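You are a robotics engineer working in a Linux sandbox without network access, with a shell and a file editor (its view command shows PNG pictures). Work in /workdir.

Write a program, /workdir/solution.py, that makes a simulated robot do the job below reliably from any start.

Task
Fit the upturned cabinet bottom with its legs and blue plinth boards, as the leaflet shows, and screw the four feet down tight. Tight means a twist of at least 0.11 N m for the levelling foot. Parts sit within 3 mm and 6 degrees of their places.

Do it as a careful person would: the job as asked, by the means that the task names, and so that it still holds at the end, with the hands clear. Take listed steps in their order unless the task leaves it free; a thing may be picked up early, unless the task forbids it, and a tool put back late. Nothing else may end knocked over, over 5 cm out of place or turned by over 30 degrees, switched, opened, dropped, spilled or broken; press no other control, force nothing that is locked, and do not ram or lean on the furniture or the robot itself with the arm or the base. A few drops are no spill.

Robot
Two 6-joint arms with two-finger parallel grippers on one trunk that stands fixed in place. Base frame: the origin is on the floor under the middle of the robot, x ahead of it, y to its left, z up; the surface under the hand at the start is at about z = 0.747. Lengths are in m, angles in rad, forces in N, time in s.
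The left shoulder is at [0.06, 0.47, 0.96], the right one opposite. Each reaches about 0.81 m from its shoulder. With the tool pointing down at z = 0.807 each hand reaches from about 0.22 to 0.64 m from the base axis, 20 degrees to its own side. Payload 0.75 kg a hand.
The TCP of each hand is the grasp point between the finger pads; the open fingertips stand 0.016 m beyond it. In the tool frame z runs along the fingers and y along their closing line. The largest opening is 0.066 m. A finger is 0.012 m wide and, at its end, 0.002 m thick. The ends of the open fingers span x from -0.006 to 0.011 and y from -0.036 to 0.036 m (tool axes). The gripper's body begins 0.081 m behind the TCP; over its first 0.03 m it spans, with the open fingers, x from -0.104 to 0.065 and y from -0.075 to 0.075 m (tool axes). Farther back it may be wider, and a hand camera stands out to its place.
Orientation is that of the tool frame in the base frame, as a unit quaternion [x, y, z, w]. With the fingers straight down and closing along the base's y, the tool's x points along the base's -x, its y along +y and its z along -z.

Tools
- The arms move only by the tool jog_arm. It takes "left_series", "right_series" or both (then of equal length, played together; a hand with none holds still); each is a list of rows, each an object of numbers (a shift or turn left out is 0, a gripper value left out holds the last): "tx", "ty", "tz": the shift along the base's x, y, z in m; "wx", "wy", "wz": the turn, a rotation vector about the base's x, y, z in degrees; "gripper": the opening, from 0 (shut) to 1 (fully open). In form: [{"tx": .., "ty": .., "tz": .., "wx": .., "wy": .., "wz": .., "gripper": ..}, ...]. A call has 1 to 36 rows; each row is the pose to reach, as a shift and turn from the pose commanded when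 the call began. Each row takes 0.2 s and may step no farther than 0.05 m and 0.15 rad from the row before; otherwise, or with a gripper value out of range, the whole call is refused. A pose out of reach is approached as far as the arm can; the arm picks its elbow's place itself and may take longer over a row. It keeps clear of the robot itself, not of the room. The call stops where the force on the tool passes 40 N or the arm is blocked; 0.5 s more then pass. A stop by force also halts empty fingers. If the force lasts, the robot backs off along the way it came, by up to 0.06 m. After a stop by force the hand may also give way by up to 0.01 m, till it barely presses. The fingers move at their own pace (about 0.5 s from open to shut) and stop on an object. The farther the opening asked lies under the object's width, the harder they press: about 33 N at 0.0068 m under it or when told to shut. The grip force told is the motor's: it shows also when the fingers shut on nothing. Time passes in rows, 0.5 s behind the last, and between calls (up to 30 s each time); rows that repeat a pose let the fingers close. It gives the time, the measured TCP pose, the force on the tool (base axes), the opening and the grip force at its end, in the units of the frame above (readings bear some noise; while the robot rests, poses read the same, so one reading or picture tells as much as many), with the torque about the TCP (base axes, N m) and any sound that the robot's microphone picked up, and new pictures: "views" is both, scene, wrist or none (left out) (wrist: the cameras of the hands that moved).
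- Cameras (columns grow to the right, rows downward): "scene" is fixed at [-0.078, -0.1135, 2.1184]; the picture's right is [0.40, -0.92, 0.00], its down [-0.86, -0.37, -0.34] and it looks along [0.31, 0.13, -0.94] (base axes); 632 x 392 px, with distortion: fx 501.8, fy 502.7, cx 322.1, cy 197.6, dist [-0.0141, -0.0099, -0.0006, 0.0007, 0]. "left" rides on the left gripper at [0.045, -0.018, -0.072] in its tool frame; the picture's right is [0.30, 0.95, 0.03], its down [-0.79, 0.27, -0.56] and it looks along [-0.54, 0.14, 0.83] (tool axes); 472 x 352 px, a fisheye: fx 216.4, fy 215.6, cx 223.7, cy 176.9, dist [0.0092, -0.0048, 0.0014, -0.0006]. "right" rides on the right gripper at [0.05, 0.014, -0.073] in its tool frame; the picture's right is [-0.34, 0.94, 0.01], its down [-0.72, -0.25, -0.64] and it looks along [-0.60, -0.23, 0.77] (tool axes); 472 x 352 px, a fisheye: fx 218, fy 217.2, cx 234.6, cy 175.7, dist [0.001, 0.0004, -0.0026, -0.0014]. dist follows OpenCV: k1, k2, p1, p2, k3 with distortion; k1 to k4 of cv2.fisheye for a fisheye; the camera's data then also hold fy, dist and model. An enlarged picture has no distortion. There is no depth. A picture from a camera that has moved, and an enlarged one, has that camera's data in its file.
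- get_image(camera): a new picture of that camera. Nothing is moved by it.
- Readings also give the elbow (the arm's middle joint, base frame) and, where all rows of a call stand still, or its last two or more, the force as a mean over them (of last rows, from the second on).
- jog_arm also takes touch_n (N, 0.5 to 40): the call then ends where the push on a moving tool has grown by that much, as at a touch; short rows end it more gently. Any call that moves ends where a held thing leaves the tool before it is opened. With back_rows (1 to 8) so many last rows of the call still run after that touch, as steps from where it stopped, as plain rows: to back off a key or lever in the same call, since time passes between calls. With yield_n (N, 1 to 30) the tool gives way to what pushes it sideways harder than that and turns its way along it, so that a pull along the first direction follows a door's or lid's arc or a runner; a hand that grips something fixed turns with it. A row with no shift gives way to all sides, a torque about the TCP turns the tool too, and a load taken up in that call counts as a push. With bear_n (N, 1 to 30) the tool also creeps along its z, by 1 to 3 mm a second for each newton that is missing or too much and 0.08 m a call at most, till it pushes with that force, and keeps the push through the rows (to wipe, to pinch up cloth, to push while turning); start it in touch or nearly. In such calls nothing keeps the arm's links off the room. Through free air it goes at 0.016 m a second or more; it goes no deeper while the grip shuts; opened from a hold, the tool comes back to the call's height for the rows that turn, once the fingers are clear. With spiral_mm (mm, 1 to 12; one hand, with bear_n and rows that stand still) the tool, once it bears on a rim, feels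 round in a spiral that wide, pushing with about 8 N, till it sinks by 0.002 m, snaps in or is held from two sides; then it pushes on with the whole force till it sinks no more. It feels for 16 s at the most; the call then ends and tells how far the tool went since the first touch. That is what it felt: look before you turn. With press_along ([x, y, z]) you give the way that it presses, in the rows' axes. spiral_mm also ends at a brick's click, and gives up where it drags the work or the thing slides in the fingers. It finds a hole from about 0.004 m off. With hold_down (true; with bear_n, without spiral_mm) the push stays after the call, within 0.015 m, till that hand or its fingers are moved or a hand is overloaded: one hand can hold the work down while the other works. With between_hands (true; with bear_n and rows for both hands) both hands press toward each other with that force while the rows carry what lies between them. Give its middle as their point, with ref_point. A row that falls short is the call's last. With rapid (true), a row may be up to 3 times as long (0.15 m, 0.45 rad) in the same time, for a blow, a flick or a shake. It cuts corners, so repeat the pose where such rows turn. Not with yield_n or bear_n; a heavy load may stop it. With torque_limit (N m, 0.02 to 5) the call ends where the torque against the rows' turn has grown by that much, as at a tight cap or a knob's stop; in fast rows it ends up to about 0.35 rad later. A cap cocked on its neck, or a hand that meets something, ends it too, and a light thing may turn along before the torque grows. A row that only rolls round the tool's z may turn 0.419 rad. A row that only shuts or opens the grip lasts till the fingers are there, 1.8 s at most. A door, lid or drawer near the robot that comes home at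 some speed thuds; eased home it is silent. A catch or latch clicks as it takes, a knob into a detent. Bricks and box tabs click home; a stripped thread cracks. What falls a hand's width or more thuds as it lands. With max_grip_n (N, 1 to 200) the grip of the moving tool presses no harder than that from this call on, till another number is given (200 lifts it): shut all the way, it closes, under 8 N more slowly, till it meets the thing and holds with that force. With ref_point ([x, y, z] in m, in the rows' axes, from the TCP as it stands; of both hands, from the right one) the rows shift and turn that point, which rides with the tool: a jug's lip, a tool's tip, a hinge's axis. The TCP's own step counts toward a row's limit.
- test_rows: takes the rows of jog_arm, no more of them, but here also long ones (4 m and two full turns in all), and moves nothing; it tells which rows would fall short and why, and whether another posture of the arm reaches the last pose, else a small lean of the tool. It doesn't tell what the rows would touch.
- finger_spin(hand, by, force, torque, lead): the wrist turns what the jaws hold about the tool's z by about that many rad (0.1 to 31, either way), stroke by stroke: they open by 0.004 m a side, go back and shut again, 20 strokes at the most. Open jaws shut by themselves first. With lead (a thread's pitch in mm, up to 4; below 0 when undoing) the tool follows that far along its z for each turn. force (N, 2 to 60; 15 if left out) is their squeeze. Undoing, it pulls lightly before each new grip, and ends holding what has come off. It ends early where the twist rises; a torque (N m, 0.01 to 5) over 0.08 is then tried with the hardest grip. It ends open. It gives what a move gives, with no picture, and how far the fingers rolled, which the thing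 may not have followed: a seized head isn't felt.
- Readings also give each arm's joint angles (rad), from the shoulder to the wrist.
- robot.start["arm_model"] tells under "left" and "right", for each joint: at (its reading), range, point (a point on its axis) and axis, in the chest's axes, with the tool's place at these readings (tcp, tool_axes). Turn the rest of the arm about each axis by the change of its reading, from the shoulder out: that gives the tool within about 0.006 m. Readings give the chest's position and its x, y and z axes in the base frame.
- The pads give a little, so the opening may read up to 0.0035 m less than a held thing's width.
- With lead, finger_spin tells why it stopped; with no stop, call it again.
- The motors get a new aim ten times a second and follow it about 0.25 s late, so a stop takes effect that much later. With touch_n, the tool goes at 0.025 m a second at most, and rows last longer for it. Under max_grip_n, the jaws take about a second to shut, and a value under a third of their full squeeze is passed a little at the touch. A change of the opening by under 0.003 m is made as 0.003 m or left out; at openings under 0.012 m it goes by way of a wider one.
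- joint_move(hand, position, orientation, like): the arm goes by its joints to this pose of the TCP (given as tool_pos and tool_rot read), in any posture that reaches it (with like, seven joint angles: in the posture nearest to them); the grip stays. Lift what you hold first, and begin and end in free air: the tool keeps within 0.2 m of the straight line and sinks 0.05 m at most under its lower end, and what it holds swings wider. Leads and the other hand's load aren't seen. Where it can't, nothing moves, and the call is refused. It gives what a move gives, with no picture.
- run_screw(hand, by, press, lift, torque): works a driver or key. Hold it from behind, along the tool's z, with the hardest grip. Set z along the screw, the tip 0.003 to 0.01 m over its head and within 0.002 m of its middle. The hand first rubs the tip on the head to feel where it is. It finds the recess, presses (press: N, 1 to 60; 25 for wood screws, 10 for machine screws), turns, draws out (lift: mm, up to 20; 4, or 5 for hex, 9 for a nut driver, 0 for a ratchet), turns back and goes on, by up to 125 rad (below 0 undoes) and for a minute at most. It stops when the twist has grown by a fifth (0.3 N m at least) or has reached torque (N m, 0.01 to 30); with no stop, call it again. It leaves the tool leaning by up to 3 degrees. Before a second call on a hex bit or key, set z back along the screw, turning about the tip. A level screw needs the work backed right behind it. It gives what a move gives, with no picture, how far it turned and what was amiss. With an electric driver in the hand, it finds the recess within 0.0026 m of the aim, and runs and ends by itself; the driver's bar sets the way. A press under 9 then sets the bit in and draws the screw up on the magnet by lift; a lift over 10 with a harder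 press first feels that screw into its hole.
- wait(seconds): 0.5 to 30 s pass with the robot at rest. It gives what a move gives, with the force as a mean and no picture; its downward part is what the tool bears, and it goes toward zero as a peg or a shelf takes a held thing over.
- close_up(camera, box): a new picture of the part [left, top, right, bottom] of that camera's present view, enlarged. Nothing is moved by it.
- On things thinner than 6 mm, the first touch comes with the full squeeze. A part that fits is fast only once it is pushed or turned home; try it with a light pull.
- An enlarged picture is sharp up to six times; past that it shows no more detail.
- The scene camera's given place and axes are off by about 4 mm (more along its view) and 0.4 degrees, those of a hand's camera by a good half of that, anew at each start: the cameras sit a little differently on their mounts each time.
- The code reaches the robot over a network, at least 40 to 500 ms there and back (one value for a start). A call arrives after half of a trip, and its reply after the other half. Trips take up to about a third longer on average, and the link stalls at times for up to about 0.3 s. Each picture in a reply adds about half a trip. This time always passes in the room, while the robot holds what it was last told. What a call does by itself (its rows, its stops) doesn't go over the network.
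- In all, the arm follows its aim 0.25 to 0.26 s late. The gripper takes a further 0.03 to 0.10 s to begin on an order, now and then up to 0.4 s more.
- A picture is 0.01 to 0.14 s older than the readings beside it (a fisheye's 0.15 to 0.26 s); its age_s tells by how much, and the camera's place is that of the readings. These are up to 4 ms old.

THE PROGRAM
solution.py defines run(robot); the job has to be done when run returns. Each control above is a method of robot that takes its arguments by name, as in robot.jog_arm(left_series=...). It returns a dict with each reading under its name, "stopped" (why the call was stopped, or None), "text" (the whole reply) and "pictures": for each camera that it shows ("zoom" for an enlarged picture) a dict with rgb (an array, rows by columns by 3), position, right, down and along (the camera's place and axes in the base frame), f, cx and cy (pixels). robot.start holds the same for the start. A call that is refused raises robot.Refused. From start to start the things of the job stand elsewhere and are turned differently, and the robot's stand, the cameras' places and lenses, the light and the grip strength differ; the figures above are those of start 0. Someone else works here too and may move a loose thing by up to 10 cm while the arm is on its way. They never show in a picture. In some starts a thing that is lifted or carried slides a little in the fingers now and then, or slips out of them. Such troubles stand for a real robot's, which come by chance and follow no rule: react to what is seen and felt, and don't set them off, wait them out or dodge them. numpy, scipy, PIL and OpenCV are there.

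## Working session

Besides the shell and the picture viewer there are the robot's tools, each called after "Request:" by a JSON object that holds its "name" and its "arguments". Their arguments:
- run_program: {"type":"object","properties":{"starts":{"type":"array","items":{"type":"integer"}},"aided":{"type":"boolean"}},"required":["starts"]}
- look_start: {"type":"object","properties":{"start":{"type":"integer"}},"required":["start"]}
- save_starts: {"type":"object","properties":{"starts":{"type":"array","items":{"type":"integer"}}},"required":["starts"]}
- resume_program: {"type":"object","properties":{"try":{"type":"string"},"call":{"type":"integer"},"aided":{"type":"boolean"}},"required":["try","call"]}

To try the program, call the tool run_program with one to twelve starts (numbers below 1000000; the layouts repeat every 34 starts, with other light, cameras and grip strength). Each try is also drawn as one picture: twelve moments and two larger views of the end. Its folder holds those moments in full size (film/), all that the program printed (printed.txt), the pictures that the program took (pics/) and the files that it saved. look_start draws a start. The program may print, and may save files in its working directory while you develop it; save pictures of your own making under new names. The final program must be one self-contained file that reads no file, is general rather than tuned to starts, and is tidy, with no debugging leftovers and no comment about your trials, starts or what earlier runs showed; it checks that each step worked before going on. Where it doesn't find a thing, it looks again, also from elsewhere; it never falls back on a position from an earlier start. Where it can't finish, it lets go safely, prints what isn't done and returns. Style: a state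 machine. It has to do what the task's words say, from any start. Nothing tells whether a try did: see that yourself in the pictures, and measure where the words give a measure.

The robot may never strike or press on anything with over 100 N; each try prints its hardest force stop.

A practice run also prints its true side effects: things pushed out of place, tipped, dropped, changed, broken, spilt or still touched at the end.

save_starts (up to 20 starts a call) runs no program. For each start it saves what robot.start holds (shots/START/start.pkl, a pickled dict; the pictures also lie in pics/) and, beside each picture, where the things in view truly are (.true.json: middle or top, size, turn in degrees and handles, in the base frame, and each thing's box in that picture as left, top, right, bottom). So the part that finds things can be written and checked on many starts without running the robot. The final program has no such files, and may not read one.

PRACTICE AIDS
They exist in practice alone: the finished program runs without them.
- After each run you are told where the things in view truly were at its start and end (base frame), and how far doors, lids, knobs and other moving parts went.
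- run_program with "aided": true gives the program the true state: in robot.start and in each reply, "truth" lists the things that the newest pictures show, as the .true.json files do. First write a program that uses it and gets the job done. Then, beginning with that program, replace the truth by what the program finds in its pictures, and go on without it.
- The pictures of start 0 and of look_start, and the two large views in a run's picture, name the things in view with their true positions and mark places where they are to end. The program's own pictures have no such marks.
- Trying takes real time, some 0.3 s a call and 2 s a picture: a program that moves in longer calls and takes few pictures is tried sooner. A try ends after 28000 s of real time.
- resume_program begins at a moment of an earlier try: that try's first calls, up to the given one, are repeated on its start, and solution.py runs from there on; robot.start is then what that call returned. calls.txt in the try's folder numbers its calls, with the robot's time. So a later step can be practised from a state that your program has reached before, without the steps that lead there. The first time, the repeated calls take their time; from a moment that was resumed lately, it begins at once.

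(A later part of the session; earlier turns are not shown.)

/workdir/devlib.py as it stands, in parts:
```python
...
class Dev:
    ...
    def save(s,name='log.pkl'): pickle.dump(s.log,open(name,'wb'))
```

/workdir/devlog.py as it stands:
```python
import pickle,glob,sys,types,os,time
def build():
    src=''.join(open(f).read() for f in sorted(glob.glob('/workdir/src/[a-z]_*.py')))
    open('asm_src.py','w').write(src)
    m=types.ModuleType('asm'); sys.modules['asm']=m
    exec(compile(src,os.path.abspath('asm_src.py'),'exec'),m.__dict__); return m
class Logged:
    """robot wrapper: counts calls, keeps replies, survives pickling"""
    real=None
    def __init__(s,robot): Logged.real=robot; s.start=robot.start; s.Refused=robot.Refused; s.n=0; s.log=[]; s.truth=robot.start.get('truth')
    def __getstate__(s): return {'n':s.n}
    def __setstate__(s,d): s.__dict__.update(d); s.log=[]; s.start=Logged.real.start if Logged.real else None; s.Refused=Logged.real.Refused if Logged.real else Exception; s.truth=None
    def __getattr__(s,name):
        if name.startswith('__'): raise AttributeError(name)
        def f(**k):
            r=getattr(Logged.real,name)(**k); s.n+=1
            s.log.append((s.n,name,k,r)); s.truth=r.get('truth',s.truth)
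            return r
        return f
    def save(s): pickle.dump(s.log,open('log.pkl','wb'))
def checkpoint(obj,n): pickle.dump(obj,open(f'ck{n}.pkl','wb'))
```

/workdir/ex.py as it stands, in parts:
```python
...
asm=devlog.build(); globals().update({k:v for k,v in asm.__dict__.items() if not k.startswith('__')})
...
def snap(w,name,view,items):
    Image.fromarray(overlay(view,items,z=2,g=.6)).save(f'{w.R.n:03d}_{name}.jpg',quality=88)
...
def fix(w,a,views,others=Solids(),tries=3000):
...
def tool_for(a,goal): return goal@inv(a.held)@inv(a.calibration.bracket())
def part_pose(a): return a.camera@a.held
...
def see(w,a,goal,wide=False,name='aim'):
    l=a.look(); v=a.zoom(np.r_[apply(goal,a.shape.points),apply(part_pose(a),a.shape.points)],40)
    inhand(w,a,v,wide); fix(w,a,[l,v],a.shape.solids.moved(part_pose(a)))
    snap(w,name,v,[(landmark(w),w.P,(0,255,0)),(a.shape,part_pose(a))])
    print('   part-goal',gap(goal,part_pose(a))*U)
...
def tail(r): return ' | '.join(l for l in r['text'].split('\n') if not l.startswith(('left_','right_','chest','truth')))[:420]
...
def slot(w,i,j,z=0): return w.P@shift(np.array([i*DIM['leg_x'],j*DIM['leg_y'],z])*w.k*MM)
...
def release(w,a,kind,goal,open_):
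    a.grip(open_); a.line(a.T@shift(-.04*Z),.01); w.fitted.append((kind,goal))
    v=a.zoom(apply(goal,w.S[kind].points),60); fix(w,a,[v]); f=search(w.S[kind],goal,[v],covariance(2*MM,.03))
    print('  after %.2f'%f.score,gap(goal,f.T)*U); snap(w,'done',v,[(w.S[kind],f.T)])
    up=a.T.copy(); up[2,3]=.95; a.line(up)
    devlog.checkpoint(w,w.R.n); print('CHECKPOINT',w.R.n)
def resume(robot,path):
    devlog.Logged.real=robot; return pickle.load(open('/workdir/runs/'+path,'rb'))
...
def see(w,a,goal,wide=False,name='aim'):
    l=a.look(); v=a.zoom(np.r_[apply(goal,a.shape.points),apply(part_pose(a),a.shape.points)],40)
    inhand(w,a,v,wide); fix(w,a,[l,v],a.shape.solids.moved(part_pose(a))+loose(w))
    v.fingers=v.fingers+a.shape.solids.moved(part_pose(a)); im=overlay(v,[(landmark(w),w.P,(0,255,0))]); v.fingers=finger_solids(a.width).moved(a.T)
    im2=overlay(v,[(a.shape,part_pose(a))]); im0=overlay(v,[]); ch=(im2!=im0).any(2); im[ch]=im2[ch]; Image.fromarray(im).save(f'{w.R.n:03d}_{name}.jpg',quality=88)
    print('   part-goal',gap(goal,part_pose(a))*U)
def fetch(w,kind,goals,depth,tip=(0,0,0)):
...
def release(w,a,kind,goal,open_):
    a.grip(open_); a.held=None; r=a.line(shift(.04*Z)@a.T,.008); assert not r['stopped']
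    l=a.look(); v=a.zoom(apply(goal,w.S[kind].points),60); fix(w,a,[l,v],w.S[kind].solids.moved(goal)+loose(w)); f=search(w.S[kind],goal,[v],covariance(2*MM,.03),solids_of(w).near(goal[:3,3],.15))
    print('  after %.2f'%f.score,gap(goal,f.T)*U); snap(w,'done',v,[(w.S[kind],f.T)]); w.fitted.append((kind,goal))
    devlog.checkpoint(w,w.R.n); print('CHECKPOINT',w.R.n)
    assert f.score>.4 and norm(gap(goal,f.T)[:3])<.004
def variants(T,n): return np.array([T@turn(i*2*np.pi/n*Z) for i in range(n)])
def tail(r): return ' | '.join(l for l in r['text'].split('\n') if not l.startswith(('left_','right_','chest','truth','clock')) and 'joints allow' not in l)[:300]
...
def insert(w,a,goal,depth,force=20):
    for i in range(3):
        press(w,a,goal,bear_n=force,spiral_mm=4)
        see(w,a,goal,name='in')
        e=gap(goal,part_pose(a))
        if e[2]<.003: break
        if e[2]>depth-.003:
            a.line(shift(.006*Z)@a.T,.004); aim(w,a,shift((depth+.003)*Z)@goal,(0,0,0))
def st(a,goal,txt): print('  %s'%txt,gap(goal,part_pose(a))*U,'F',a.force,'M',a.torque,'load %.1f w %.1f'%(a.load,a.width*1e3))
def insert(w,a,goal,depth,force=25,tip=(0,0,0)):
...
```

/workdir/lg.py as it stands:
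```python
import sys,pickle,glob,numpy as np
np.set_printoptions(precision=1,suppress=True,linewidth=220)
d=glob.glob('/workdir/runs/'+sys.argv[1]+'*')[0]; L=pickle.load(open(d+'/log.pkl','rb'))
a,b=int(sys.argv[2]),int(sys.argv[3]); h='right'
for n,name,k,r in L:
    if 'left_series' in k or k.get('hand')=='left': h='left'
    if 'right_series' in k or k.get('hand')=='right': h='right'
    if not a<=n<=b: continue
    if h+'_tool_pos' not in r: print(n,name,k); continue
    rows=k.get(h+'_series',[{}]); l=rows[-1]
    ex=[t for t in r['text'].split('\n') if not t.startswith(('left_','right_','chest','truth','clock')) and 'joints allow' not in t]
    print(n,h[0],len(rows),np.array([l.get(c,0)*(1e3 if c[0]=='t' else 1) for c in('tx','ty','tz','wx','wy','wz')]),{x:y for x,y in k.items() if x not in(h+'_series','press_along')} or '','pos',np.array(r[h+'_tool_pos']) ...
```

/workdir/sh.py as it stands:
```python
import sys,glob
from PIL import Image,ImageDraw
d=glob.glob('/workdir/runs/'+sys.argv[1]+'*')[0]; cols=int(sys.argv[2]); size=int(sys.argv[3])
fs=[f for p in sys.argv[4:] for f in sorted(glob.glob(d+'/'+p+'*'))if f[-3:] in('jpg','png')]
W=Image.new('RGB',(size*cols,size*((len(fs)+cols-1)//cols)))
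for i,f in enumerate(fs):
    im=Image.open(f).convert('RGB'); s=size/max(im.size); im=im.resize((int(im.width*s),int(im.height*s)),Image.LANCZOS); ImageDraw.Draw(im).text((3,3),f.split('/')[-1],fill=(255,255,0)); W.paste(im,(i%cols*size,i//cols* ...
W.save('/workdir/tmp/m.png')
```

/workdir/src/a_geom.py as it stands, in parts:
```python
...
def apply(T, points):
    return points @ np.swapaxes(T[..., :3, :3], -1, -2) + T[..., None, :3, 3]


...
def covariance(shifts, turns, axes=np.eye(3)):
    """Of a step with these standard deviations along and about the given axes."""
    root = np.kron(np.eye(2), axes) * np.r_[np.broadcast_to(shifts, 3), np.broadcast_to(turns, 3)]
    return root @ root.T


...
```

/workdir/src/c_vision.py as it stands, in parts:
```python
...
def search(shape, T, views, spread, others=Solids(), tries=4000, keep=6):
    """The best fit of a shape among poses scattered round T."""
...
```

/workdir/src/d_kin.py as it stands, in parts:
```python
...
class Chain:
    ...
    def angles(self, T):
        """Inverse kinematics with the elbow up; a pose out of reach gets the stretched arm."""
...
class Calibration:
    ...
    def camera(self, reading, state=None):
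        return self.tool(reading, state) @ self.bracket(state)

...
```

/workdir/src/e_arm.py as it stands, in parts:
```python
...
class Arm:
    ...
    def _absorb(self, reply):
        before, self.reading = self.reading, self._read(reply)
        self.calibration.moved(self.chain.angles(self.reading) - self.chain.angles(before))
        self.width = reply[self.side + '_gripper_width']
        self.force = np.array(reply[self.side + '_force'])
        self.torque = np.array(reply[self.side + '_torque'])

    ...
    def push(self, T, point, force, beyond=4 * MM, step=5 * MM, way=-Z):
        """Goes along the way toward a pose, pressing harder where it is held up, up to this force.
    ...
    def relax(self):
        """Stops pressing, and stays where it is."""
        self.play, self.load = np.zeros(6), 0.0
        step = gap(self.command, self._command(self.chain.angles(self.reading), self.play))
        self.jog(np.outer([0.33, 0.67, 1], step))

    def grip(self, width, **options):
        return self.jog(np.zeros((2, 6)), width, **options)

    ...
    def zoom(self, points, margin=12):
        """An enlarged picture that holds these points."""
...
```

```bash
cd /workdir && ls runs/014_start25 runs/014_start25/film | tr '\n' ' '; python3 sh.py 014 3 520 298_ 300_ 310_ 375_ 440_ 459_; python3 lg.py 014 295 309
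```

```text
runs/014_start25: 298_see.jpg 300_see.jpg 302_see.jpg 310_aim.jpg 313_aim.jpg 332_done.jpg 337_see.jpg 339_see.jpg 347_aim.jpg 351_aim.jpg 375_done.jpg 379_see.jpg 382_see.jpg 390_aim.jpg 400_see.jpg 403_see.jpg 411_aim.jpg 415_aim.jpg 440_done.jpg 445_see.jpg 447_see.jpg 455_aim.jpg 459_aim.jpg asm_src.py calls.txt ck332.pkl ck375.pkl ck440.pkl ck460.pkl film film.png log.pkl pics printed.txt solution.py  runs/014_start25/film: 00_408s.png 01_430s.png 02_478s.png 03_504s.png 04_534s.png 05_564s.png 06_628s.png 07_661s.png 08_696s.png 09_734s.png 10_815s.png 11_851s.png 295 l 2 [-0.3  1.8 30.6  0.2  0.1  0.1]  pos [461.8  46.4 915.9] F [-1.7  1.9 -2.3] M [-0.06, -0.03, -0.06] w 20.5 0N 
296 l 13 [-63.  248.4 -21.9   3.2   6.3  84.1]  pos [399.3 290.4 907.9] F [ 5.7 -3.8 -1. ] M [-0.01, 0.09, -0.05] w 27.5 0N 
297 l 2 [  0.8   1.  -35.    0.6   0.9   0.5]  pos [399.9 291.  881.6] F [-0.2 -1.9  2.9] M [0.02, 0.1, -0.02] w 27.5 0N 
298 close_up {'camera': 'left', 'box': [77, 0, 421, 344]}
299 l 7 [ -7.9   2.2 -28.1  -0.3  -0.4  -0.7]  pos [391.7 293.5 852.8] F [ 0.  -0.7  2.6] M [-0.01, 0.08, 0.13] w 27.5 0N 
300 close_up {'camera': 'left', 'box': [83, 0, 427, 344]}
301 l 8 [-39.2   9.2  -0.5  -0.    0.1  -0.1]  pos [353.1 301.9 851.8] F [ 0.3 -0.5  3. ] M [0.06, 0.08, 0.07] w 27.5 0N 
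302 close_up {'camera': 'left', 'box': [84, 0, 428, 344]}
303 l 4 [  0.    0.  -29.9  -0.1  -0.1   0.8]  pos [352.1 302.5 823. ] F [0.8 0.2 2.9] M [0.0, 0.08, -0.04] w 27.5 0N 
304 l 2 [0. 0. 0. 0. 0. 0.]  pos [352.2 302.5 822.5] F [ 0.7 -1.   1.7] M [-0.02, 0.03, -0.02] w 10.5 33N 
305 l 5 [ 6.4 -3.2 46.  -0.9 -1.8  0.2]  pos [352.7 302.8 858.3] F [ 0.8  0.5 -4.8] M [-0.07, -0.01, 0.0] w 10.5 33N 
306 l 5 [-2.1  2.3 94.5  0.2 -0.1  0.2]  pos [354.7 302.5 950.8] F [-0.2 -0.1 -3.6] M [0.03, -0.06, 0.01] w 10.3 33N 
307 l 12 [ -26.6 -272.1   -2.1    2.9   -0.2  -86.1]  pos [330.6  34.5 950.7] F [-5.   8.1 -3.1] M [-0.06, -0.01, 0.08] w 10.3 33N 
308 l 4 [  5.2   4.4 -66.6   0.8   0.1   0.3]  pos [332.7  34.  889.8] F [0.7 0.1 2. ] M [0.03, 0.1, 0.12] w 10.3 33N 
309 get_image {'camera': 'left'}
```

View /workdir/tmp/m.png

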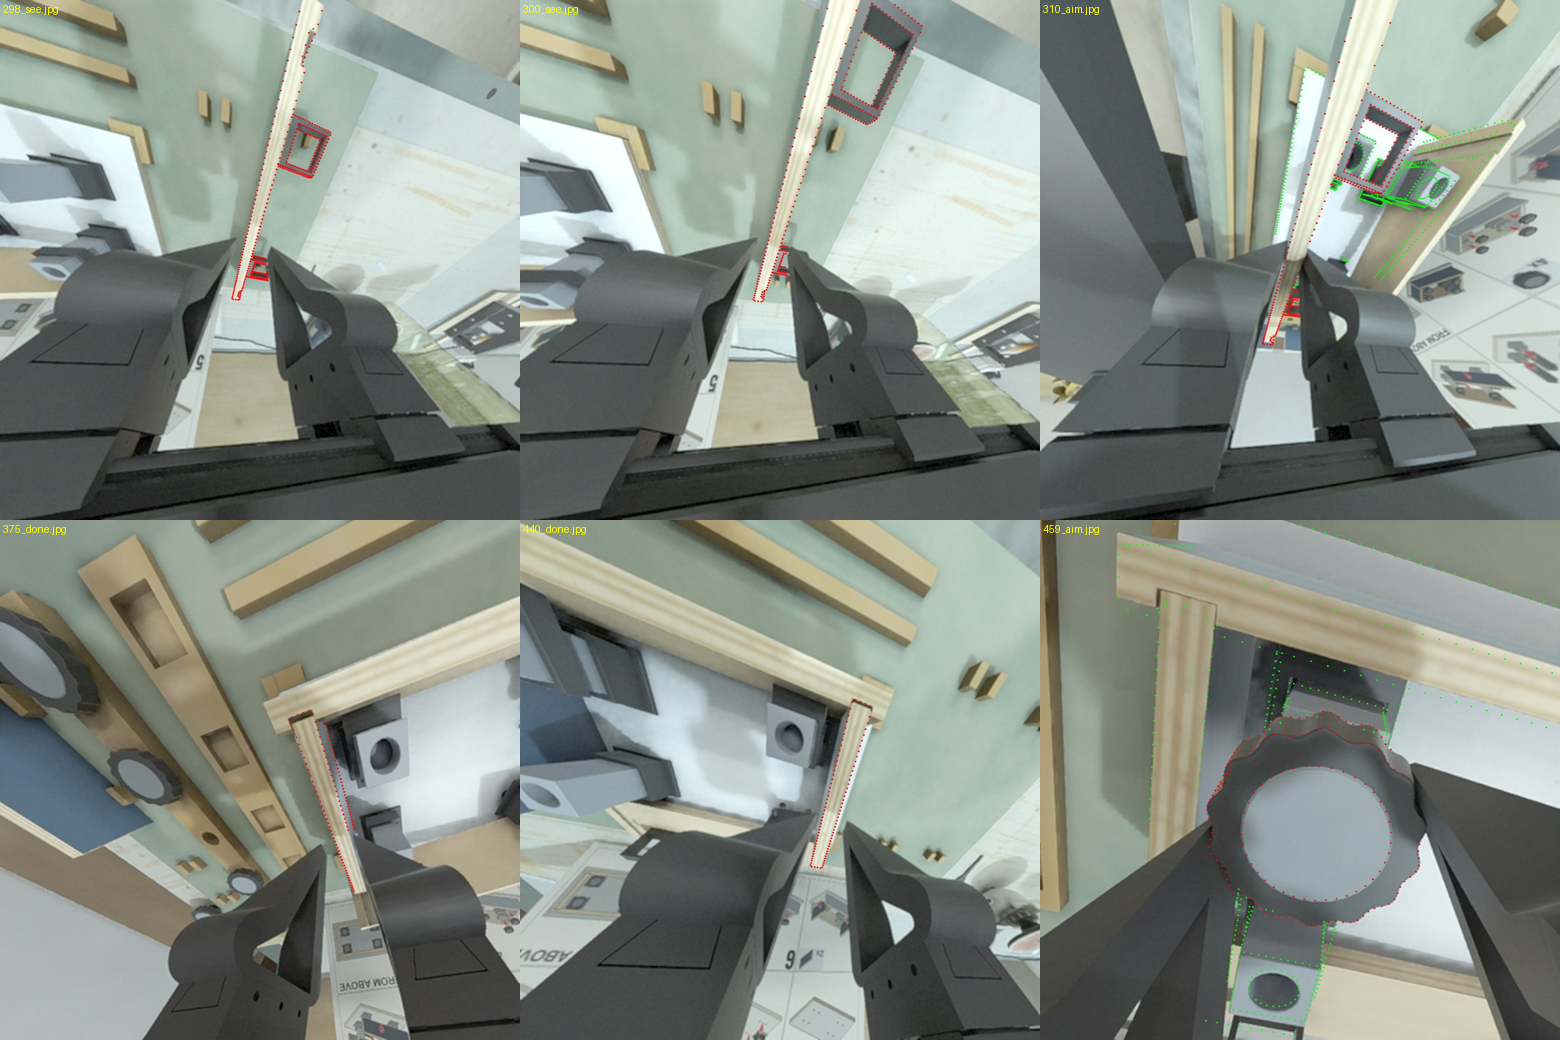

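```bash
cd /workdir && python3 lg.py 013 294 296; sed -n '179,181p;213p;253p;275p;294,296p' runs/013*/calls.txt | tr '\n' ';'; echo; sed -n '179,181p;213p;253p;275p;294,296p' runs/014*/calls.txt| tr '\n' ';'; python3 sh.py 014 3 560 film/0[2-7]
```

```text
294 close_up {'camera': 'left', 'box': [45, 0, 389, 344]}
295 l 2 [-0.3  1.8 30.6  0.2  0.1  0.1]  pos [458.   43.3 911.5] F [ 0.3 -1.1 -3.1] M [-0.1, 0.03, -0.06] w 20.3 0N 
296 l 13 [-59.5 251.1 -17.7   3.1   6.   84.9]  pos [402.7 293.  912.1] F [ 6.1 -3.7 -0.1] M [0.0, 0.05, -0.04] w 27.2 0N 
179 408.7 s close_up;180 410.3 s jog_arm;181 417.3 s jog_arm;213 461.6 s close_up;253 524.0 s close_up;275 569.2 s jog_arm;294 590.2 s close_up;295 592.6 s jog_arm;296 595.9 s jog_arm;
179 408.7 s close_up;180 410.3 s jog_arm;181 417.3 s jog_arm;213 461.6 s close_up;253 524.0 s close_up;275 569.0 s jog_arm;294 591.0 s close_up;295 592.5 s jog_arm;296 595.9 s jog_arm;
```

View /workdir/tmp/m.png

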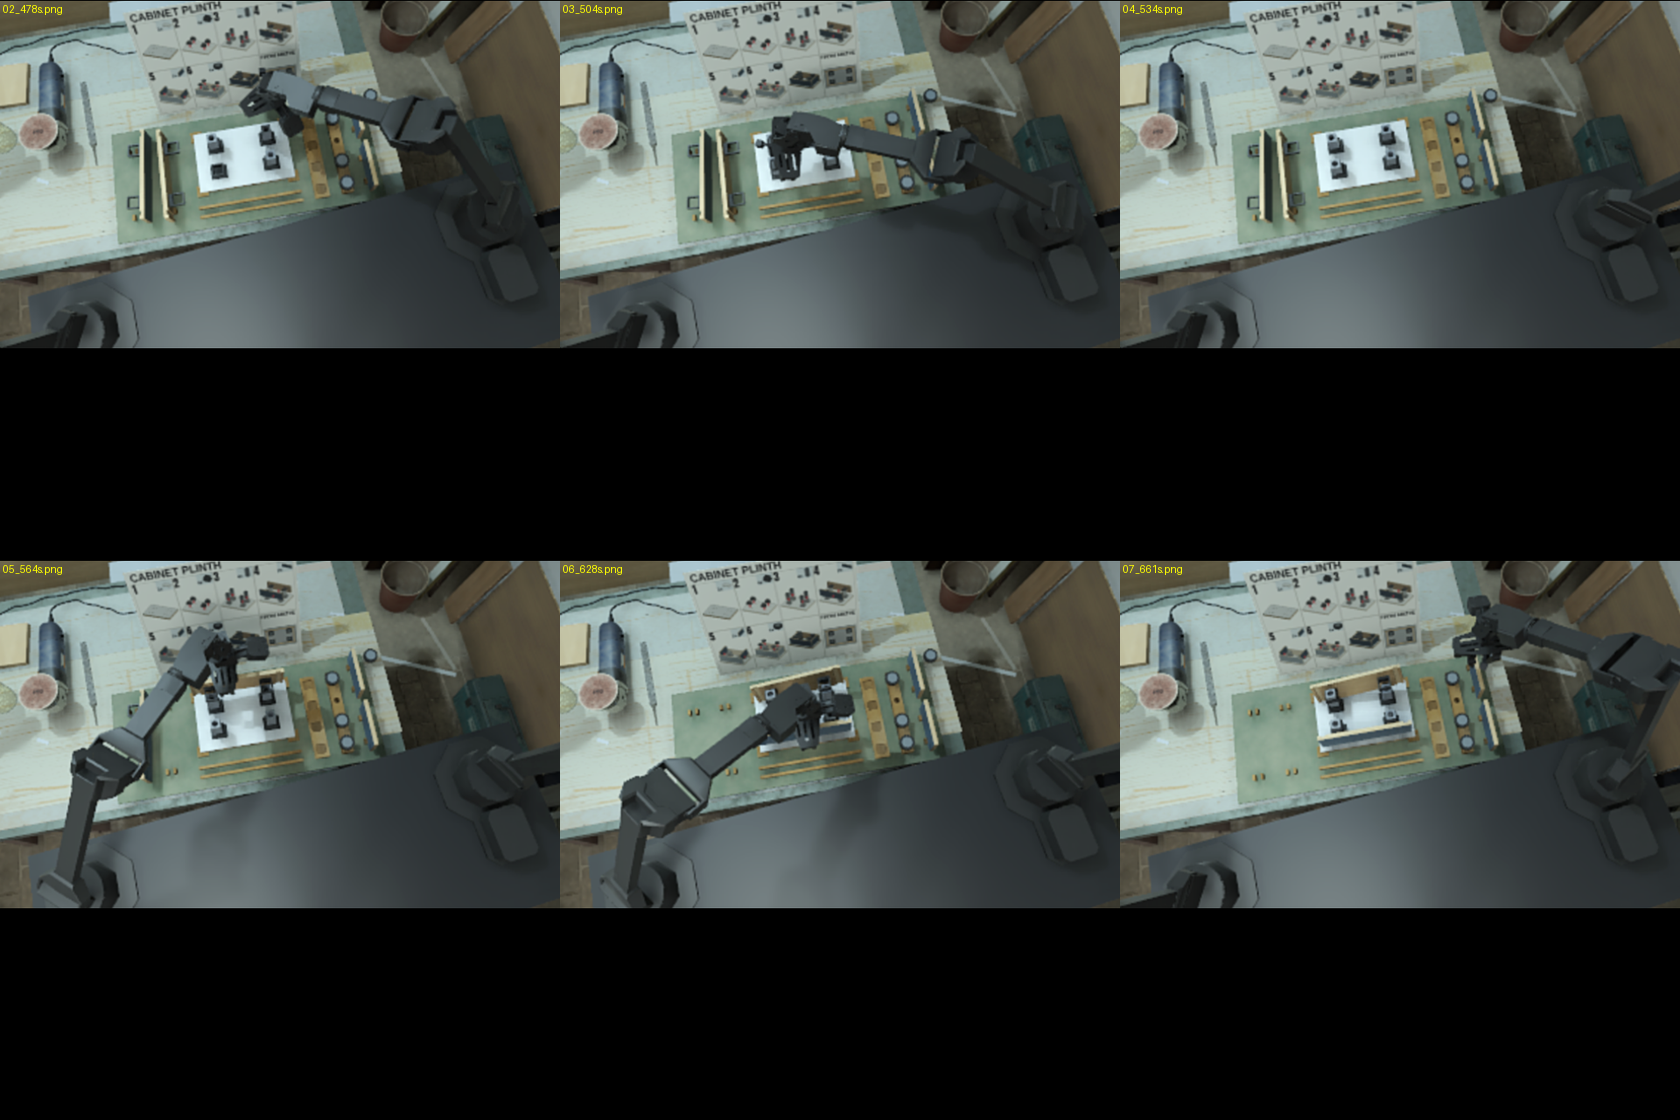

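```bash
cd /workdir && cat > solution.py <<'EOF'
import sys; sys.path.insert(0,'/workdir')
from ex import *
import ex
def run(robot):
    w=resume(robot,'011_start25/ck179.pkl')
    for a in w.arms.values(): a.load=0.
    try:
        a,goal,g=fetch(w,'leg',variants(slot(w,-1,1,3),4),.022*w.k)
        insert(w,a,goal,.022*w.k,30)
        release(w,a,'leg',goal,g.width+.009)
        ex.asm.PAD[:]=[.001,0,.005]
        pc=ex.asm.pose_costs
        ex.asm.pose_costs=lambda arm,tools,*x:pc(arm,tools,*x)+100*(1+tools[...,2,2])
        a,goal,g=fetch(w,'foot',variants(slot(w,-1,1,72.85),12),.014*w.k,(0,0,-.013))
        p=at(inv(a.T)@part_pose(a),(0,0,0))
        a.push(tool_for(a,goal),p,4,step=.003); st(a,goal,'push4'); a.relax()
        see(w,a,goal,name='in')
        def spin(d,width=None,n=None,**k):
            q=a.chain.angles(a.command); n=n or int(np.ceil(abs(d)/.14)); ax=a.command[:3,2]
            return a.jog(np.c_[np.zeros((n+2,3)),np.outer(np.minimum(np.arange(1,n+3)/n,1)*d,ax)],width,**k)
        done=False
        for s in range(9):
            a.grip(g.width+.01); spin(-2.3-a.chain.angles(a.reading)[5])
            v=a.zoom(apply(goal,a.shape.points),60); fix(w,a,[v]); f=search(a.shape,part_pose(a),[v],covariance(3*MM,[.02,.02,.15]));print('foot',f.score,gap(goal,f.T)*U); snap(w,'foot',v,[(a.shape,f.T)])
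            if done: break
            a.grip(0); a.jog(np.array([[0,0,-.004,0,0,0]]*2)); st(a,goal,'grip')
            for i in range(8):
                r=spin(.56); print('   z %.1f M %.2f Fz %.0f w %.1f %s'%(gap(goal,part_pose(a))[2]*1e3,a.torque[2],a.force[2],a.width*1e3,tail(r)))
                if abs(a.torque[2])>.3: done=True; break
            a.relax()
        for t in (.15,.3,.6,1.2):
            r=w.R.finger_spin(hand=a.side,by=2,torque=t,lead=3); a._absorb(r); st(a,goal,'spin %s'%t); print(tail(r))
    except Exception: traceback.print_exc(file=sys.stdout)
    w.R.save()
EOF
```

```text
(no output)
```

Request:
{"name": "resume_program", "arguments": {"try": "011_start25", "call": 179}}

```text
start 25: the program ran to its end; ended at 514 s after 70 calls; force stops 1, the hardest at 40 N; side effects: pb leg1 is still touched; picture: runs/015_start25/film.png
truly, at the start (base frame, m): leg socket middle [0.286, 0.158, 0.786], turned -44.0 degrees; square leg middle [0.258, -0.139, 0.803], turned 179.0 degrees; leg socket middle [0.269, 0.07, 0.786], turned 76.0 degrees; square leg middle [0.319, -0.144, 0.803], turned 85.0 degrees; leg socket middle [0.263, 0.011, 0.786], turned 85.0 degrees; square leg middle [0.489, -0.202, 0.801], turned -38.0 degrees; leg socket middle [0.256, -0.061, 0.786], turned 85.0 degrees; square leg middle [0.512, -0.051, 0.801], turned 18.0 degrees; long plinth board middle [0.388, 0.222, 0.801], turned 175.0 degrees; short plinth board middle [0.278, -0.27, 0.801], turned 175.0 degrees; long plinth board middle [0.406, 0.309, 0.801], turned -10.0 degrees; short plinth board middle [0.428, -0.284, 0.801], turned 175.0 degrees; levelling foot middle [0.252, -0.205, 0.785], turned -155.0 degrees; levelling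 foot middle [0.313, -0.21, 0.785], turned -98.0 degrees; levelling foot middle [0.47, -0.348, 0.77], turned -4.0 degrees; levelling foot middle [0.434, -0.221, 0.785], turned -51.0 degrees
truly, at the end (base frame, m): leg socket middle [0.436, 0.102, 0.79], turned -96.0 degrees; square leg middle [0.436, 0.103, 0.819], turned -6.0 degrees; leg socket middle [0.366, 0.109, 0.79], turned 84.0 degrees; square leg middle [0.359, -0.025, 0.839], turned 84.0 degrees; leg socket middle [0.422, -0.036, 0.79], turned 84.0 degrees; square leg middle [0.422, -0.036, 0.819], turned -6.0 degrees; leg socket middle [0.352, -0.029, 0.79], turned 85.0 degrees; square leg middle [0.507, -0.05, 0.801], turned 18.0 degrees; long plinth board middle [0.386, 0.224, 0.801], turned 174.0 degrees; short plinth board middle [0.271, -0.268, 0.801], turned 174.0 degrees; long plinth board middle [0.405, 0.311, 0.801], turned -10.0 degrees; short plinth board middle [0.42, -0.283, 0.801], turned 174.0 degrees; levelling foot middle [0.246, -0.202, 0.785], turned -156.0 degrees; levelling foot middle [0.306, -0.208, 0.785], turned -99.0 degrees; levelling foot middle [0.47, -0.348, 0.77], turned -4.0 degrees; levelling foot middle [0.428, -0.22, 0.785], turned -52.0 degrees
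7 [ 3.45 -1.72 -0.29 -0.18 -0.38  0.25]
   part-goal [ 2.61 -2.86 40.08  1.2  -1.11 -0.49]
  poise 1.1 [ 0.45  0.97  1.97  0.23 -0.14 -0.17] call 197
   inhand 0.55 n=128 [ 0.02 -0.   -0.    0.03 -0.03  0.04] tool frame [ 6.41  1.68 58.88]
   fix 0.67 n=1366 [ 0.6  -0.35 -0.15 -0.    0.03  0.08]
   part-goal [ 1.19  0.47 30.15  0.16 -0.17 -0.2 ]
  poise 2.4 [ 1.49  1.88  6.29  0.64 -0.29 -0.18] call 202
  push8 [ 0.25  0.92 29.12  0.19 -0.05  0.06] F [-3.3 -6.6 21.5] M [ 0.21 -0.11 -0.03] load 8.5 w 23.2
  push14 [ 0.23  1.14 29.    0.27 -0.12  0.05] F [-2.8 -5.7 26.4] M [-0.21  0.07 -0.02] load 14.9 w 23.2
   inhand 0.38 n=128 [ 0.24 -0.23  0.08  0.34  0.09 -0.05] tool frame [ 6.67  1.43 58.95]
   fix 0.66 n=1333 [ 0.82 -0.32 -0.06 -0.02 -0.01 -0.06]
   part-goal [ 1.18  0.03 29.1  -0.17 -0.38  0.03]
  poise 1.3 [ 0.5   1.23  5.42  0.29 -0.05 -0.05] call 214
  push8 [ 0.43  1.73 29.03  0.31 -0.02  0.19] F [-1.9 -3.7 29.9] M [-0.35  0.18 -0.03] load 8.9 w 23.2
  push14 [ 0.35  1.95 28.89  0.21 -0.24  0.19] F [-2.  -2.5 34.5] M [-0.48  0.31 -0.02] load 14.8 w 23.2
   inhand 0.40 n=128 [ 0.2  -0.36 -0.06  0.36  0.25 -0.04] tool frame [ 6.88  1.04 58.86]
   fix 0.65 n=1360 [ 0.69 -0.82 -0.15 -0.09 -0.    0.01]
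   part-goal [ 1.52  0.86 28.98 -0.15 -0.63  0.09]
  poise 2.8 [ 0.82  2.64  5.02  0.84 -0.34 -0.31] call 226
  push8 [-0.37  2.08 28.37  0.18  0.17 -0.03] F [-0.9 -2.  34. ] M [-0.27  0.15 -0.07] load 8.8 w 23.2
  push14 [-0.26  2.51 28.25  0.26  0.1   0.05] F [-0.8 -1.  38.8] M [-0.36  0.31 -0.07] load 14.9 w 23.2
   inhand 0.41 n=128 [ 0.2  -0.4  -0.13  0.28  0.27 -0.12] tool frame [ 7.13  0.63 58.75]
   fix 0.65 n=1349 [ 0.99 -0.51  0.01 -0.02 -0.06  0.05]
   part-goal [ 1.62  1.36 28.55 -0.31 -0.17  0.19]
  poise 2.2 [ 0.35  2.13  4.75  0.62 -0.26 -0.02] call 238
  push8 [-0.06  1.86 28.15  0.33 -0.04  0.  ] F [ -7.9 -11.8  36.6] M [ 0.05  0.08 -0.06] load 8.9 w 23.2
  push14 [ 0.16  1.5  28.55  0.33 -0.04 -0.16] F [-0.4  0.8  3.6] M [-0.03  0.04  0.  ] load 0.0 w 23.2
   inhand 0.41 n=128 [ 0.18 -0.28  0.02  0.25  0.27 -0.07] tool frame [ 7.34  0.32 58.71]
   fix 0.67 n=1358 [ 0.65 -0.19  0.12  0.06 -0.    0.1 ]
   part-goal [ 1.49  0.82 28.78 -0.02 -0.35  0.03]
  poise 2.1 [ 1.81  1.09  5.15  0.48 -0.55 -0.14] call 249
Traceback (most recent call last):
  File "solution.py", line 9, in run
    insert(w,a,goal,.022*w.k,30)
    ~~~~~~^^^^^^^^^^^^^^^^^^^^^^
  File "/workdir/ex.py", line 214, in insert
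    raise Exception('not in')
Exception: not in
```

```bash
cd /workdir; ls runs | tail -1;  cat runs/015*/printed.txt | sed -n '13,60p'
```

```text
015_start25
   part-goal [ 1.19  0.47 30.15  0.16 -0.17 -0.2 ]
  poise 2.4 [ 1.49  1.88  6.29  0.64 -0.29 -0.18] call 202
  push8 [ 0.25  0.92 29.12  0.19 -0.05  0.06] F [-3.3 -6.6 21.5] M [ 0.21 -0.11 -0.03] load 8.5 w 23.2
  push14 [ 0.23  1.14 29.    0.27 -0.12  0.05] F [-2.8 -5.7 26.4] M [-0.21  0.07 -0.02] load 14.9 w 23.2
   inhand 0.38 n=128 [ 0.24 -0.23  0.08  0.34  0.09 -0.05] tool frame [ 6.67  1.43 58.95]
   fix 0.66 n=1333 [ 0.82 -0.32 -0.06 -0.02 -0.01 -0.06]
   part-goal [ 1.18  0.03 29.1  -0.17 -0.38  0.03]
  poise 1.3 [ 0.5   1.23  5.42  0.29 -0.05 -0.05] call 214
  push8 [ 0.43  1.73 29.03  0.31 -0.02  0.19] F [-1.9 -3.7 29.9] M [-0.35  0.18 -0.03] load 8.9 w 23.2
  push14 [ 0.35  1.95 28.89  0.21 -0.24  0.19] F [-2.  -2.5 34.5] M [-0.48  0.31 -0.02] load 14.8 w 23.2
   inhand 0.40 n=128 [ 0.2  -0.36 -0.06  0.36  0.25 -0.04] tool frame [ 6.88  1.04 58.86]
   fix 0.65 n=1360 [ 0.69 -0.82 -0.15 -0.09 -0.    0.01]
   part-goal [ 1.52  0.86 28.98 -0.15 -0.63  0.09]
  poise 2.8 [ 0.82  2.64  5.02  0.84 -0.34 -0.31] call 226
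  push8 [-0.37  2.08 28.37  0.18  0.17 -0.03] F [-0.9 -2.  34. ] M [-0.27  0.15 -0.07] load 8.8 w 23.2
  push14 [-0.26  2.51 28.25  0.26  0.1   0.05] F [-0.8 -1.  38.8] M [-0.36  0.31 -0.07] load 14.9 w 23.2
   inhand 0.41 n=128 [ 0.2  -0.4  -0.13  0.28  0.27 -0.12] tool frame [ 7.13  0.63 58.75]
   fix 0.65 n=1349 [ 0.99 -0.51  0.01 -0.02 -0.06  0.05]
   part-goal [ 1.62  1.36 28.55 -0.31 -0.17  0.19]
  poise 2.2 [ 0.35  2.13  4.75  0.62 -0.26 -0.02] call 238
  push8 [-0.06  1.86 28.15  0.33 -0.04  0.  ] F [ -7.9 -11.8  36.6] M [ 0.05  0.08 -0.06] load 8.9 w 23.2
  push14 [ 0.16  1.5  28.55  0.33 -0.04 -0.16] F [-0.4  0.8  3.6] M [-0.03  0.04  0.  ] load 0.0 w 23.2
   inhand 0.41 n=128 [ 0.18 -0.28  0.02  0.25  0.27 -0.07] tool frame [ 7.34  0.32 58.71]
   fix 0.67 n=1358 [ 0.65 -0.19  0.12  0.06 -0.    0.1 ]
   part-goal [ 1.49  0.82 28.78 -0.02 -0.35  0.03]
  poise 2.1 [ 1.81  1.09  5.15  0.48 -0.55 -0.14] call 249
Traceback (most recent call last):
  File "solution.py", line 9, in run
    insert(w,a,goal,.022*w.k,30)
    ~~~~~~^^^^^^^^^^^^^^^^^^^^^^
  File "/workdir/ex.py", line 214, in insert
    raise Exception('not in')
Exception: not in
```

```bash
cd /workdir && head -12 runs/015*/printed.txt; python3 sh.py 015 4 420 18?_ 19?_ 20?_
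```

```text
leg right cost 0.0 final True lean 0 [ 0.32 -0.14  0.77] [-69.86  35.54   2.79] call 179 0.3s
  seen 0.85 [  0.35  -3.8  -10.75  -0.16  -0.23  -0.06] 184
  poise 0.9980384085637796
  seen 0.84 [ 0.18  0.28 -0.27 -0.02 -0.24 -0.25] 187
  at [ 0.57  0.31  0.23 -0.19  0.24  0.22] None
  width 23.0 of 24.0 [ 0.12  0.42 -0.22 -0.14 -0.02  0.21]
   inhand 0.55 n=128 [ 1.9   1.75  1.68  0.32 -1.6   0.17] tool frame [ 6.19  1.87 58.78]
   fix 0.66 n=1447 [ 3.45 -1.72 -0.29 -0.18 -0.38  0.25]
   part-goal [ 2.61 -2.86 40.08  1.2  -1.11 -0.49]
  poise 1.1 [ 0.45  0.97  1.97  0.23 -0.14 -0.17] call 197
   inhand 0.55 n=128 [ 0.02 -0.   -0.    0.03 -0.03  0.04] tool frame [ 6.41  1.68 58.88]
   fix 0.67 n=1366 [ 0.6  -0.35 -0.15 -0.    0.03  0.08]
```

View /workdir/tmp/m.png

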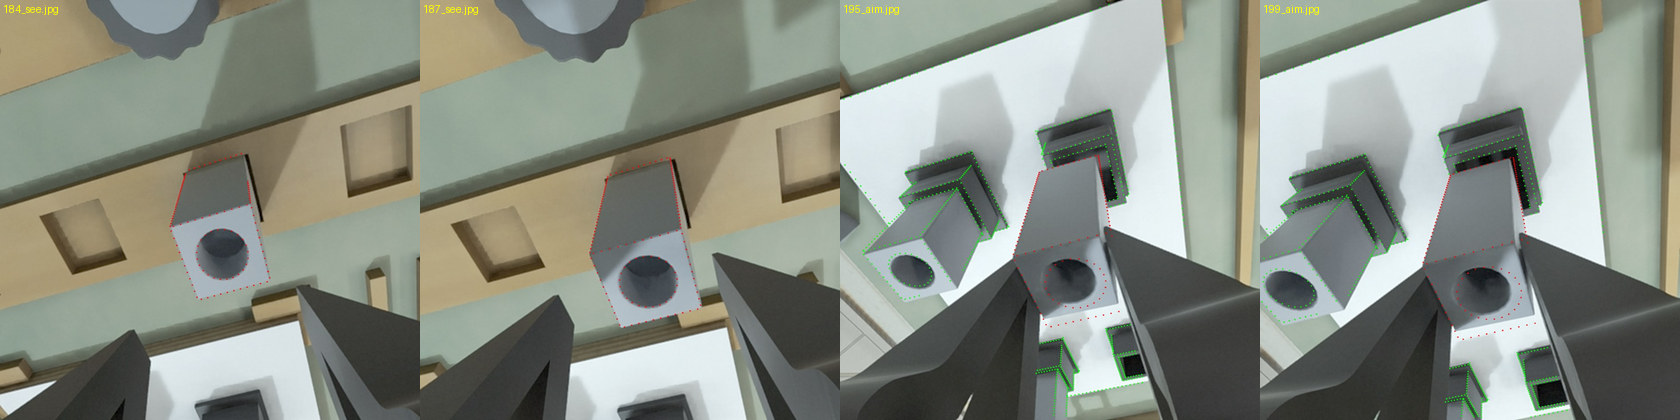

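```bash
cd /workdir && cat >> ex.py <<'EOF'
def inhand(w,a,v,wide=False):
    T=a.camera@a.held
    f=search(a.shape,T,[v],covariance([4*MM,1.5*MM,5*MM],[.02,.06,.02],a.T[:3,:3]),tries=6000)
    print('   inhand %.2f n=%d'%(f.score,f.count),gap(inv(a.T)@T,inv(a.T)@f.T)*U,'tool frame',(inv(a.T)@f.T)[:3,3]*1e3)
    a.held=inv(a.camera)@f.T
EOF
python3 - <<'EOF'
s=open('/workdir/solution.py').read()
i=s.index("        a,goal,g=fetch(w,'leg'"); j=s.index("        ex.asm.PAD")
s=s[:i]+s[j:]
s=s.replace("slot(w,-1,1,72.85)","slot(w,-1,-1,72.85)")
open('/workdir/solution.py','w').write(s)
EOF
```

```text
(no output)
```

Request:
{"name": "resume_program", "arguments": {"try": "011_start25", "call": 179}}

```text
start 25: the program ran to its end; ended at 592 s after 54 calls; force stops 0; side effects: none; picture: runs/016_start25/film.png
truly, at the start (base frame, m): leg socket middle [0.286, 0.158, 0.786], turned -44.0 degrees; square leg middle [0.258, -0.139, 0.803], turned 179.0 degrees; leg socket middle [0.269, 0.07, 0.786], turned 76.0 degrees; square leg middle [0.319, -0.144, 0.803], turned 85.0 degrees; leg socket middle [0.263, 0.011, 0.786], turned 85.0 degrees; square leg middle [0.489, -0.202, 0.801], turned -38.0 degrees; leg socket middle [0.256, -0.061, 0.786], turned 85.0 degrees; square leg middle [0.512, -0.051, 0.801], turned 18.0 degrees; long plinth board middle [0.388, 0.222, 0.801], turned 175.0 degrees; short plinth board middle [0.278, -0.27, 0.801], turned 175.0 degrees; long plinth board middle [0.406, 0.309, 0.801], turned -10.0 degrees; short plinth board middle [0.428, -0.284, 0.801], turned 175.0 degrees; levelling foot middle [0.252, -0.205, 0.785], turned -155.0 degrees; levelling foot middle [0.313, -0.21, 0.785], turned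 -98.0 degrees; levelling foot middle [0.47, -0.348, 0.77], turned -4.0 degrees; levelling foot middle [0.434, -0.221, 0.785], turned -51.0 degrees
truly, at the end (base frame, m): leg socket middle [0.437, 0.103, 0.79], turned -96.0 degrees; square leg middle [0.437, 0.103, 0.819], turned -6.0 degrees; leg socket middle [0.367, 0.11, 0.79], turned 84.0 degrees; square leg middle [0.315, -0.14, 0.803], turned 85.0 degrees; leg socket middle [0.412, -0.035, 0.798], turned 97.0 degrees; square leg middle [0.398, -0.037, 0.823], turned 7.0 degrees; leg socket middle [0.353, -0.028, 0.79], turned 84.0 degrees; square leg middle [0.509, -0.047, 0.801], turned 18.0 degrees; long plinth board middle [0.385, 0.226, 0.801], turned 175.0 degrees; short plinth board middle [0.274, -0.267, 0.801], turned 175.0 degrees; long plinth board middle [0.404, 0.312, 0.801], turned -10.0 degrees; short plinth board middle [0.423, -0.281, 0.801], turned 175.0 degrees; levelling foot middle [0.247, -0.201, 0.785], turned -155.0 degrees; levelling foot middle [0.308, -0.207, 0.785], turned -99.0 degrees; levelling foot middle [0.47, -0.348, 0.77], turned -4.0 degrees; levelling foot middle [0.418, -0.069, 0.802], turned -4.0 degrees
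idth 38.2 of 39.2 [ 0.18 -0.03  6.12  0.39 -0.17 -0.23]
   inhand 0.47 n=170 [-2.25 -0.5  -1.68  0.04 -0.23  0.05] tool frame [-1.05 -0.46 16.42]
   fix 0.63 n=830 [ 2.86 -2.84  0.79 -0.25 -0.1  -0.03]
   part-goal [ 4.19 -4.27 27.31 -0.82 -0.03 -0.68]
  poise 1.7 [ 0.32  1.59  2.21  0.19 -0.02  0.09] call 197
   inhand 0.46 n=165 [-0.06 -0.13  0.08  0.07 -0.17 -0.08] tool frame [-1.58 -0.94 16.57]
   fix 0.70 n=848 [ 0.84 -1.08 -0.41  0.05  0.19  0.02]
   part-goal [ 1.36  0.23 22.68  0.31 -0.12  0.14]
  poise 1.0 [-0.55  0.78  1.35  0.23 -0.09  0.  ] call 200
  push4 [-0.67  0.83 16.77 -0.01 -0.08  0.02] F [0.6 1.2 6.4] M [-0.06  0.07 -0.03] load 4.3 w 38.0
   inhand 0.48 n=166 [-0.14 -0.06  0.15  0.12 -0.17 -0.14] tool frame [-1.9  -1.11 16.64]
   fix 0.48 n=790 [ 0.45 -1.3  -0.39 -0.18 -0.04 -0.01]
   part-goal [ 1.04 -0.24 16.66 -0.07 -0.46  0.44]
   fix 0.56 n=520 [ 3.78 -4.36  0.15 -0.53 -0.51  0.02]
foot 0.1326444926532012 [ -5.37  -8.28  10.2   -0.26  -0.18 128.18]
  grip [ -2.95  -2.56   5.08  -0.13  -0.55 130.26] F [10.  11.7 -0.2] M [-0.1   0.05 -0.06] load 0.0 w 0.0
   z 5.8 M 0.01 Fz -1 w 0.0 
   z 9.7 M 0.07 Fz -2 w 0.0 
   z 11.6 M 0.09 Fz -1 w 0.0 
   z 14.2 M 0.07 Fz 1 w 0.0 
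   z 14.2 M 0.03 Fz 1 w 0.0 
   z 13.5 M 0.11 Fz 1 w 0.0 
   z 12.2 M 0.09 Fz 0 w 0.0 
   z 9.4 M 0.05 Fz -1 w 0.0 
   fix 0.54 n=512 [ 2.47 -2.54  0.23 -0.37 -0.28  0.02]
foot 0.1666588029095472 [  5.11  -6.96  -0.53  -0.13  -0.77 127.22]
  grip [ -2.94  -2.8    2.35  -0.34  -0.76 129.63] F [ 8.7 10.3  2.2] M [-0.15  0.02 -0.71] load 0.0 w 24.0
   z 2.0 M 0.95 Fz -1 w 26.7 
   fix 0.55 n=516 [ 1.32 -1.07 -0.43 -0.16 -0.19  0.23]
foot 0.13154231207606834 [-12.62  -4.08   0.93  -0.97  -1.23 130.17]
  spin 0.15 [-12.04   4.74  -2.27   0.42  -1.41  97.63] F [2.8 3.9 0.2] M [ 0.02 -0.08 -0.06] load 0.0 w 39.0
fingers rolled: 0.14 | strokes: 2 | stopped: the twist at the wrist rose to the torque asked for
  spin 0.3 [ -2.44   9.29 -24.56   1.43  -1.19  25.86] F [1.8 2.9 1.1] M [0.02 0.   0.  ] load 0.0 w 66.0
fingers rolled: 0.314 | strokes: 3 | stopped: the twist at the wrist rose to the torque asked for
  spin 0.6 [  4.37   7.92 -19.29   1.74   0.37 -76.36] F [-5.  -5.8 -0.2] M [-0.01 -0.04  0.02] load 0.0 w 0.0
fingers rolled: 1.326 | strokes: 2 | stopped: the grip shut on nothing
  spin 1.2 [  4.37   7.92 -19.29   1.74   0.37 -76.36] F [-4.8 -5.7 -0.3] M [-0.02 -0.01 -0.05] load 0.0 w 0.0
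fingers rolled: 0.0 | strokes: 0 | stopped: the jaws are shut, and hold nothing
```

```bash
cd /workdir; ls runs | tail -1;  cat runs/016*/printed.txt | sed -n '1,50p'
```

```text
016_start25
foot right cost 0.0 final True lean 0 [ 0.43 -0.22  0.79] [-69.86 -35.54  67.86] call 179 1.0s
  seen 0.73 [ -0.65  -5.91 -10.55  -0.19   0.33  -0.03] 184
  poise 1.2998520448770405
  seen 0.71 [-0.45  0.12  0.1   0.1   0.13 -0.15] 186
  at [-0.35  0.34  6.11  0.15 -0.13  0.5 ] None
  width 38.2 of 39.2 [ 0.18 -0.03  6.12  0.39 -0.17 -0.23]
   inhand 0.47 n=170 [-2.25 -0.5  -1.68  0.04 -0.23  0.05] tool frame [-1.05 -0.46 16.42]
   fix 0.63 n=830 [ 2.86 -2.84  0.79 -0.25 -0.1  -0.03]
   part-goal [ 4.19 -4.27 27.31 -0.82 -0.03 -0.68]
  poise 1.7 [ 0.32  1.59  2.21  0.19 -0.02  0.09] call 197
   inhand 0.46 n=165 [-0.06 -0.13  0.08  0.07 -0.17 -0.08] tool frame [-1.58 -0.94 16.57]
   fix 0.70 n=848 [ 0.84 -1.08 -0.41  0.05  0.19  0.02]
   part-goal [ 1.36  0.23 22.68  0.31 -0.12  0.14]
  poise 1.0 [-0.55  0.78  1.35  0.23 -0.09  0.  ] call 200
  push4 [-0.67  0.83 16.77 -0.01 -0.08  0.02] F [0.6 1.2 6.4] M [-0.06  0.07 -0.03] load 4.3 w 38.0
   inhand 0.48 n=166 [-0.14 -0.06  0.15  0.12 -0.17 -0.14] tool frame [-1.9  -1.11 16.64]
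   fix 0.48 n=790 [ 0.45 -1.3  -0.39 -0.18 -0.04 -0.01]
   part-goal [ 1.04 -0.24 16.66 -0.07 -0.46  0.44]
   fix 0.56 n=520 [ 3.78 -4.36  0.15 -0.53 -0.51  0.02]
foot 0.1326444926532012 [ -5.37  -8.28  10.2   -0.26  -0.18 128.18]
  grip [ -2.95  -2.56   5.08  -0.13  -0.55 130.26] F [10.  11.7 -0.2] M [-0.1   0.05 -0.06] load 0.0 w 0.0
   z 5.8 M 0.01 Fz -1 w 0.0 
   z 9.7 M 0.07 Fz -2 w 0.0 
   z 11.6 M 0.09 Fz -1 w 0.0 
   z 14.2 M 0.07 Fz 1 w 0.0 
   z 14.2 M 0.03 Fz 1 w 0.0 
   z 13.5 M 0.11 Fz 1 w 0.0 
   z 12.2 M 0.09 Fz 0 w 0.0 
   z 9.4 M 0.05 Fz -1 w 0.0 
   fix 0.54 n=512 [ 2.47 -2.54  0.23 -0.37 -0.28  0.02]
foot 0.1666588029095472 [  5.11  -6.96  -0.53  -0.13  -0.77 127.22]
  grip [ -2.94  -2.8    2.35  -0.34  -0.76 129.63] F [ 8.7 10.3  2.2] M [-0.15  0.02 -0.71] load 0.0 w 24.0
   z 2.0 M 0.95 Fz -1 w 26.7 
   fix 0.55 n=516 [ 1.32 -1.07 -0.43 -0.16 -0.19  0.23]
foot 0.13154231207606834 [-12.62  -4.08   0.93  -0.97  -1.23 130.17]
  spin 0.15 [-12.04   4.74  -2.27   0.42  -1.41  97.63] F [2.8 3.9 0.2] M [ 0.02 -0.08 -0.06] load 0.0 w 39.0
fingers rolled: 0.14 | strokes: 2 | stopped: the twist at the wrist rose to the torque asked for
  spin 0.3 [ -2.44   9.29 -24.56   1.43  -1.19  25.86] F [1.8 2.9 1.1] M [0.02 0.   0.  ] load 0.0 w 66.0
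fingers rolled: 0.314 | strokes: 3 | stopped: the twist at the wrist rose to the torque asked for
  spin 0.6 [  4.37   7.92 -19.29   1.74   0.37 -76.36] F [-5.  -5.8 -0.2] M [-0.01 -0.04  0.02] load 0.0 w 0.0
fingers rolled: 1.326 | strokes: 2 | stopped: the grip shut on nothing
  spin 1.2 [  4.37   7.92 -19.29   1.74   0.37 -76.36] F [-4.8 -5.7 -0.3] M [-0.02 -0.01 -0.05] load 0.0 w 0.0
fingers rolled: 0.0 | strokes: 0 | stopped: the jaws are shut, and hold nothing
```

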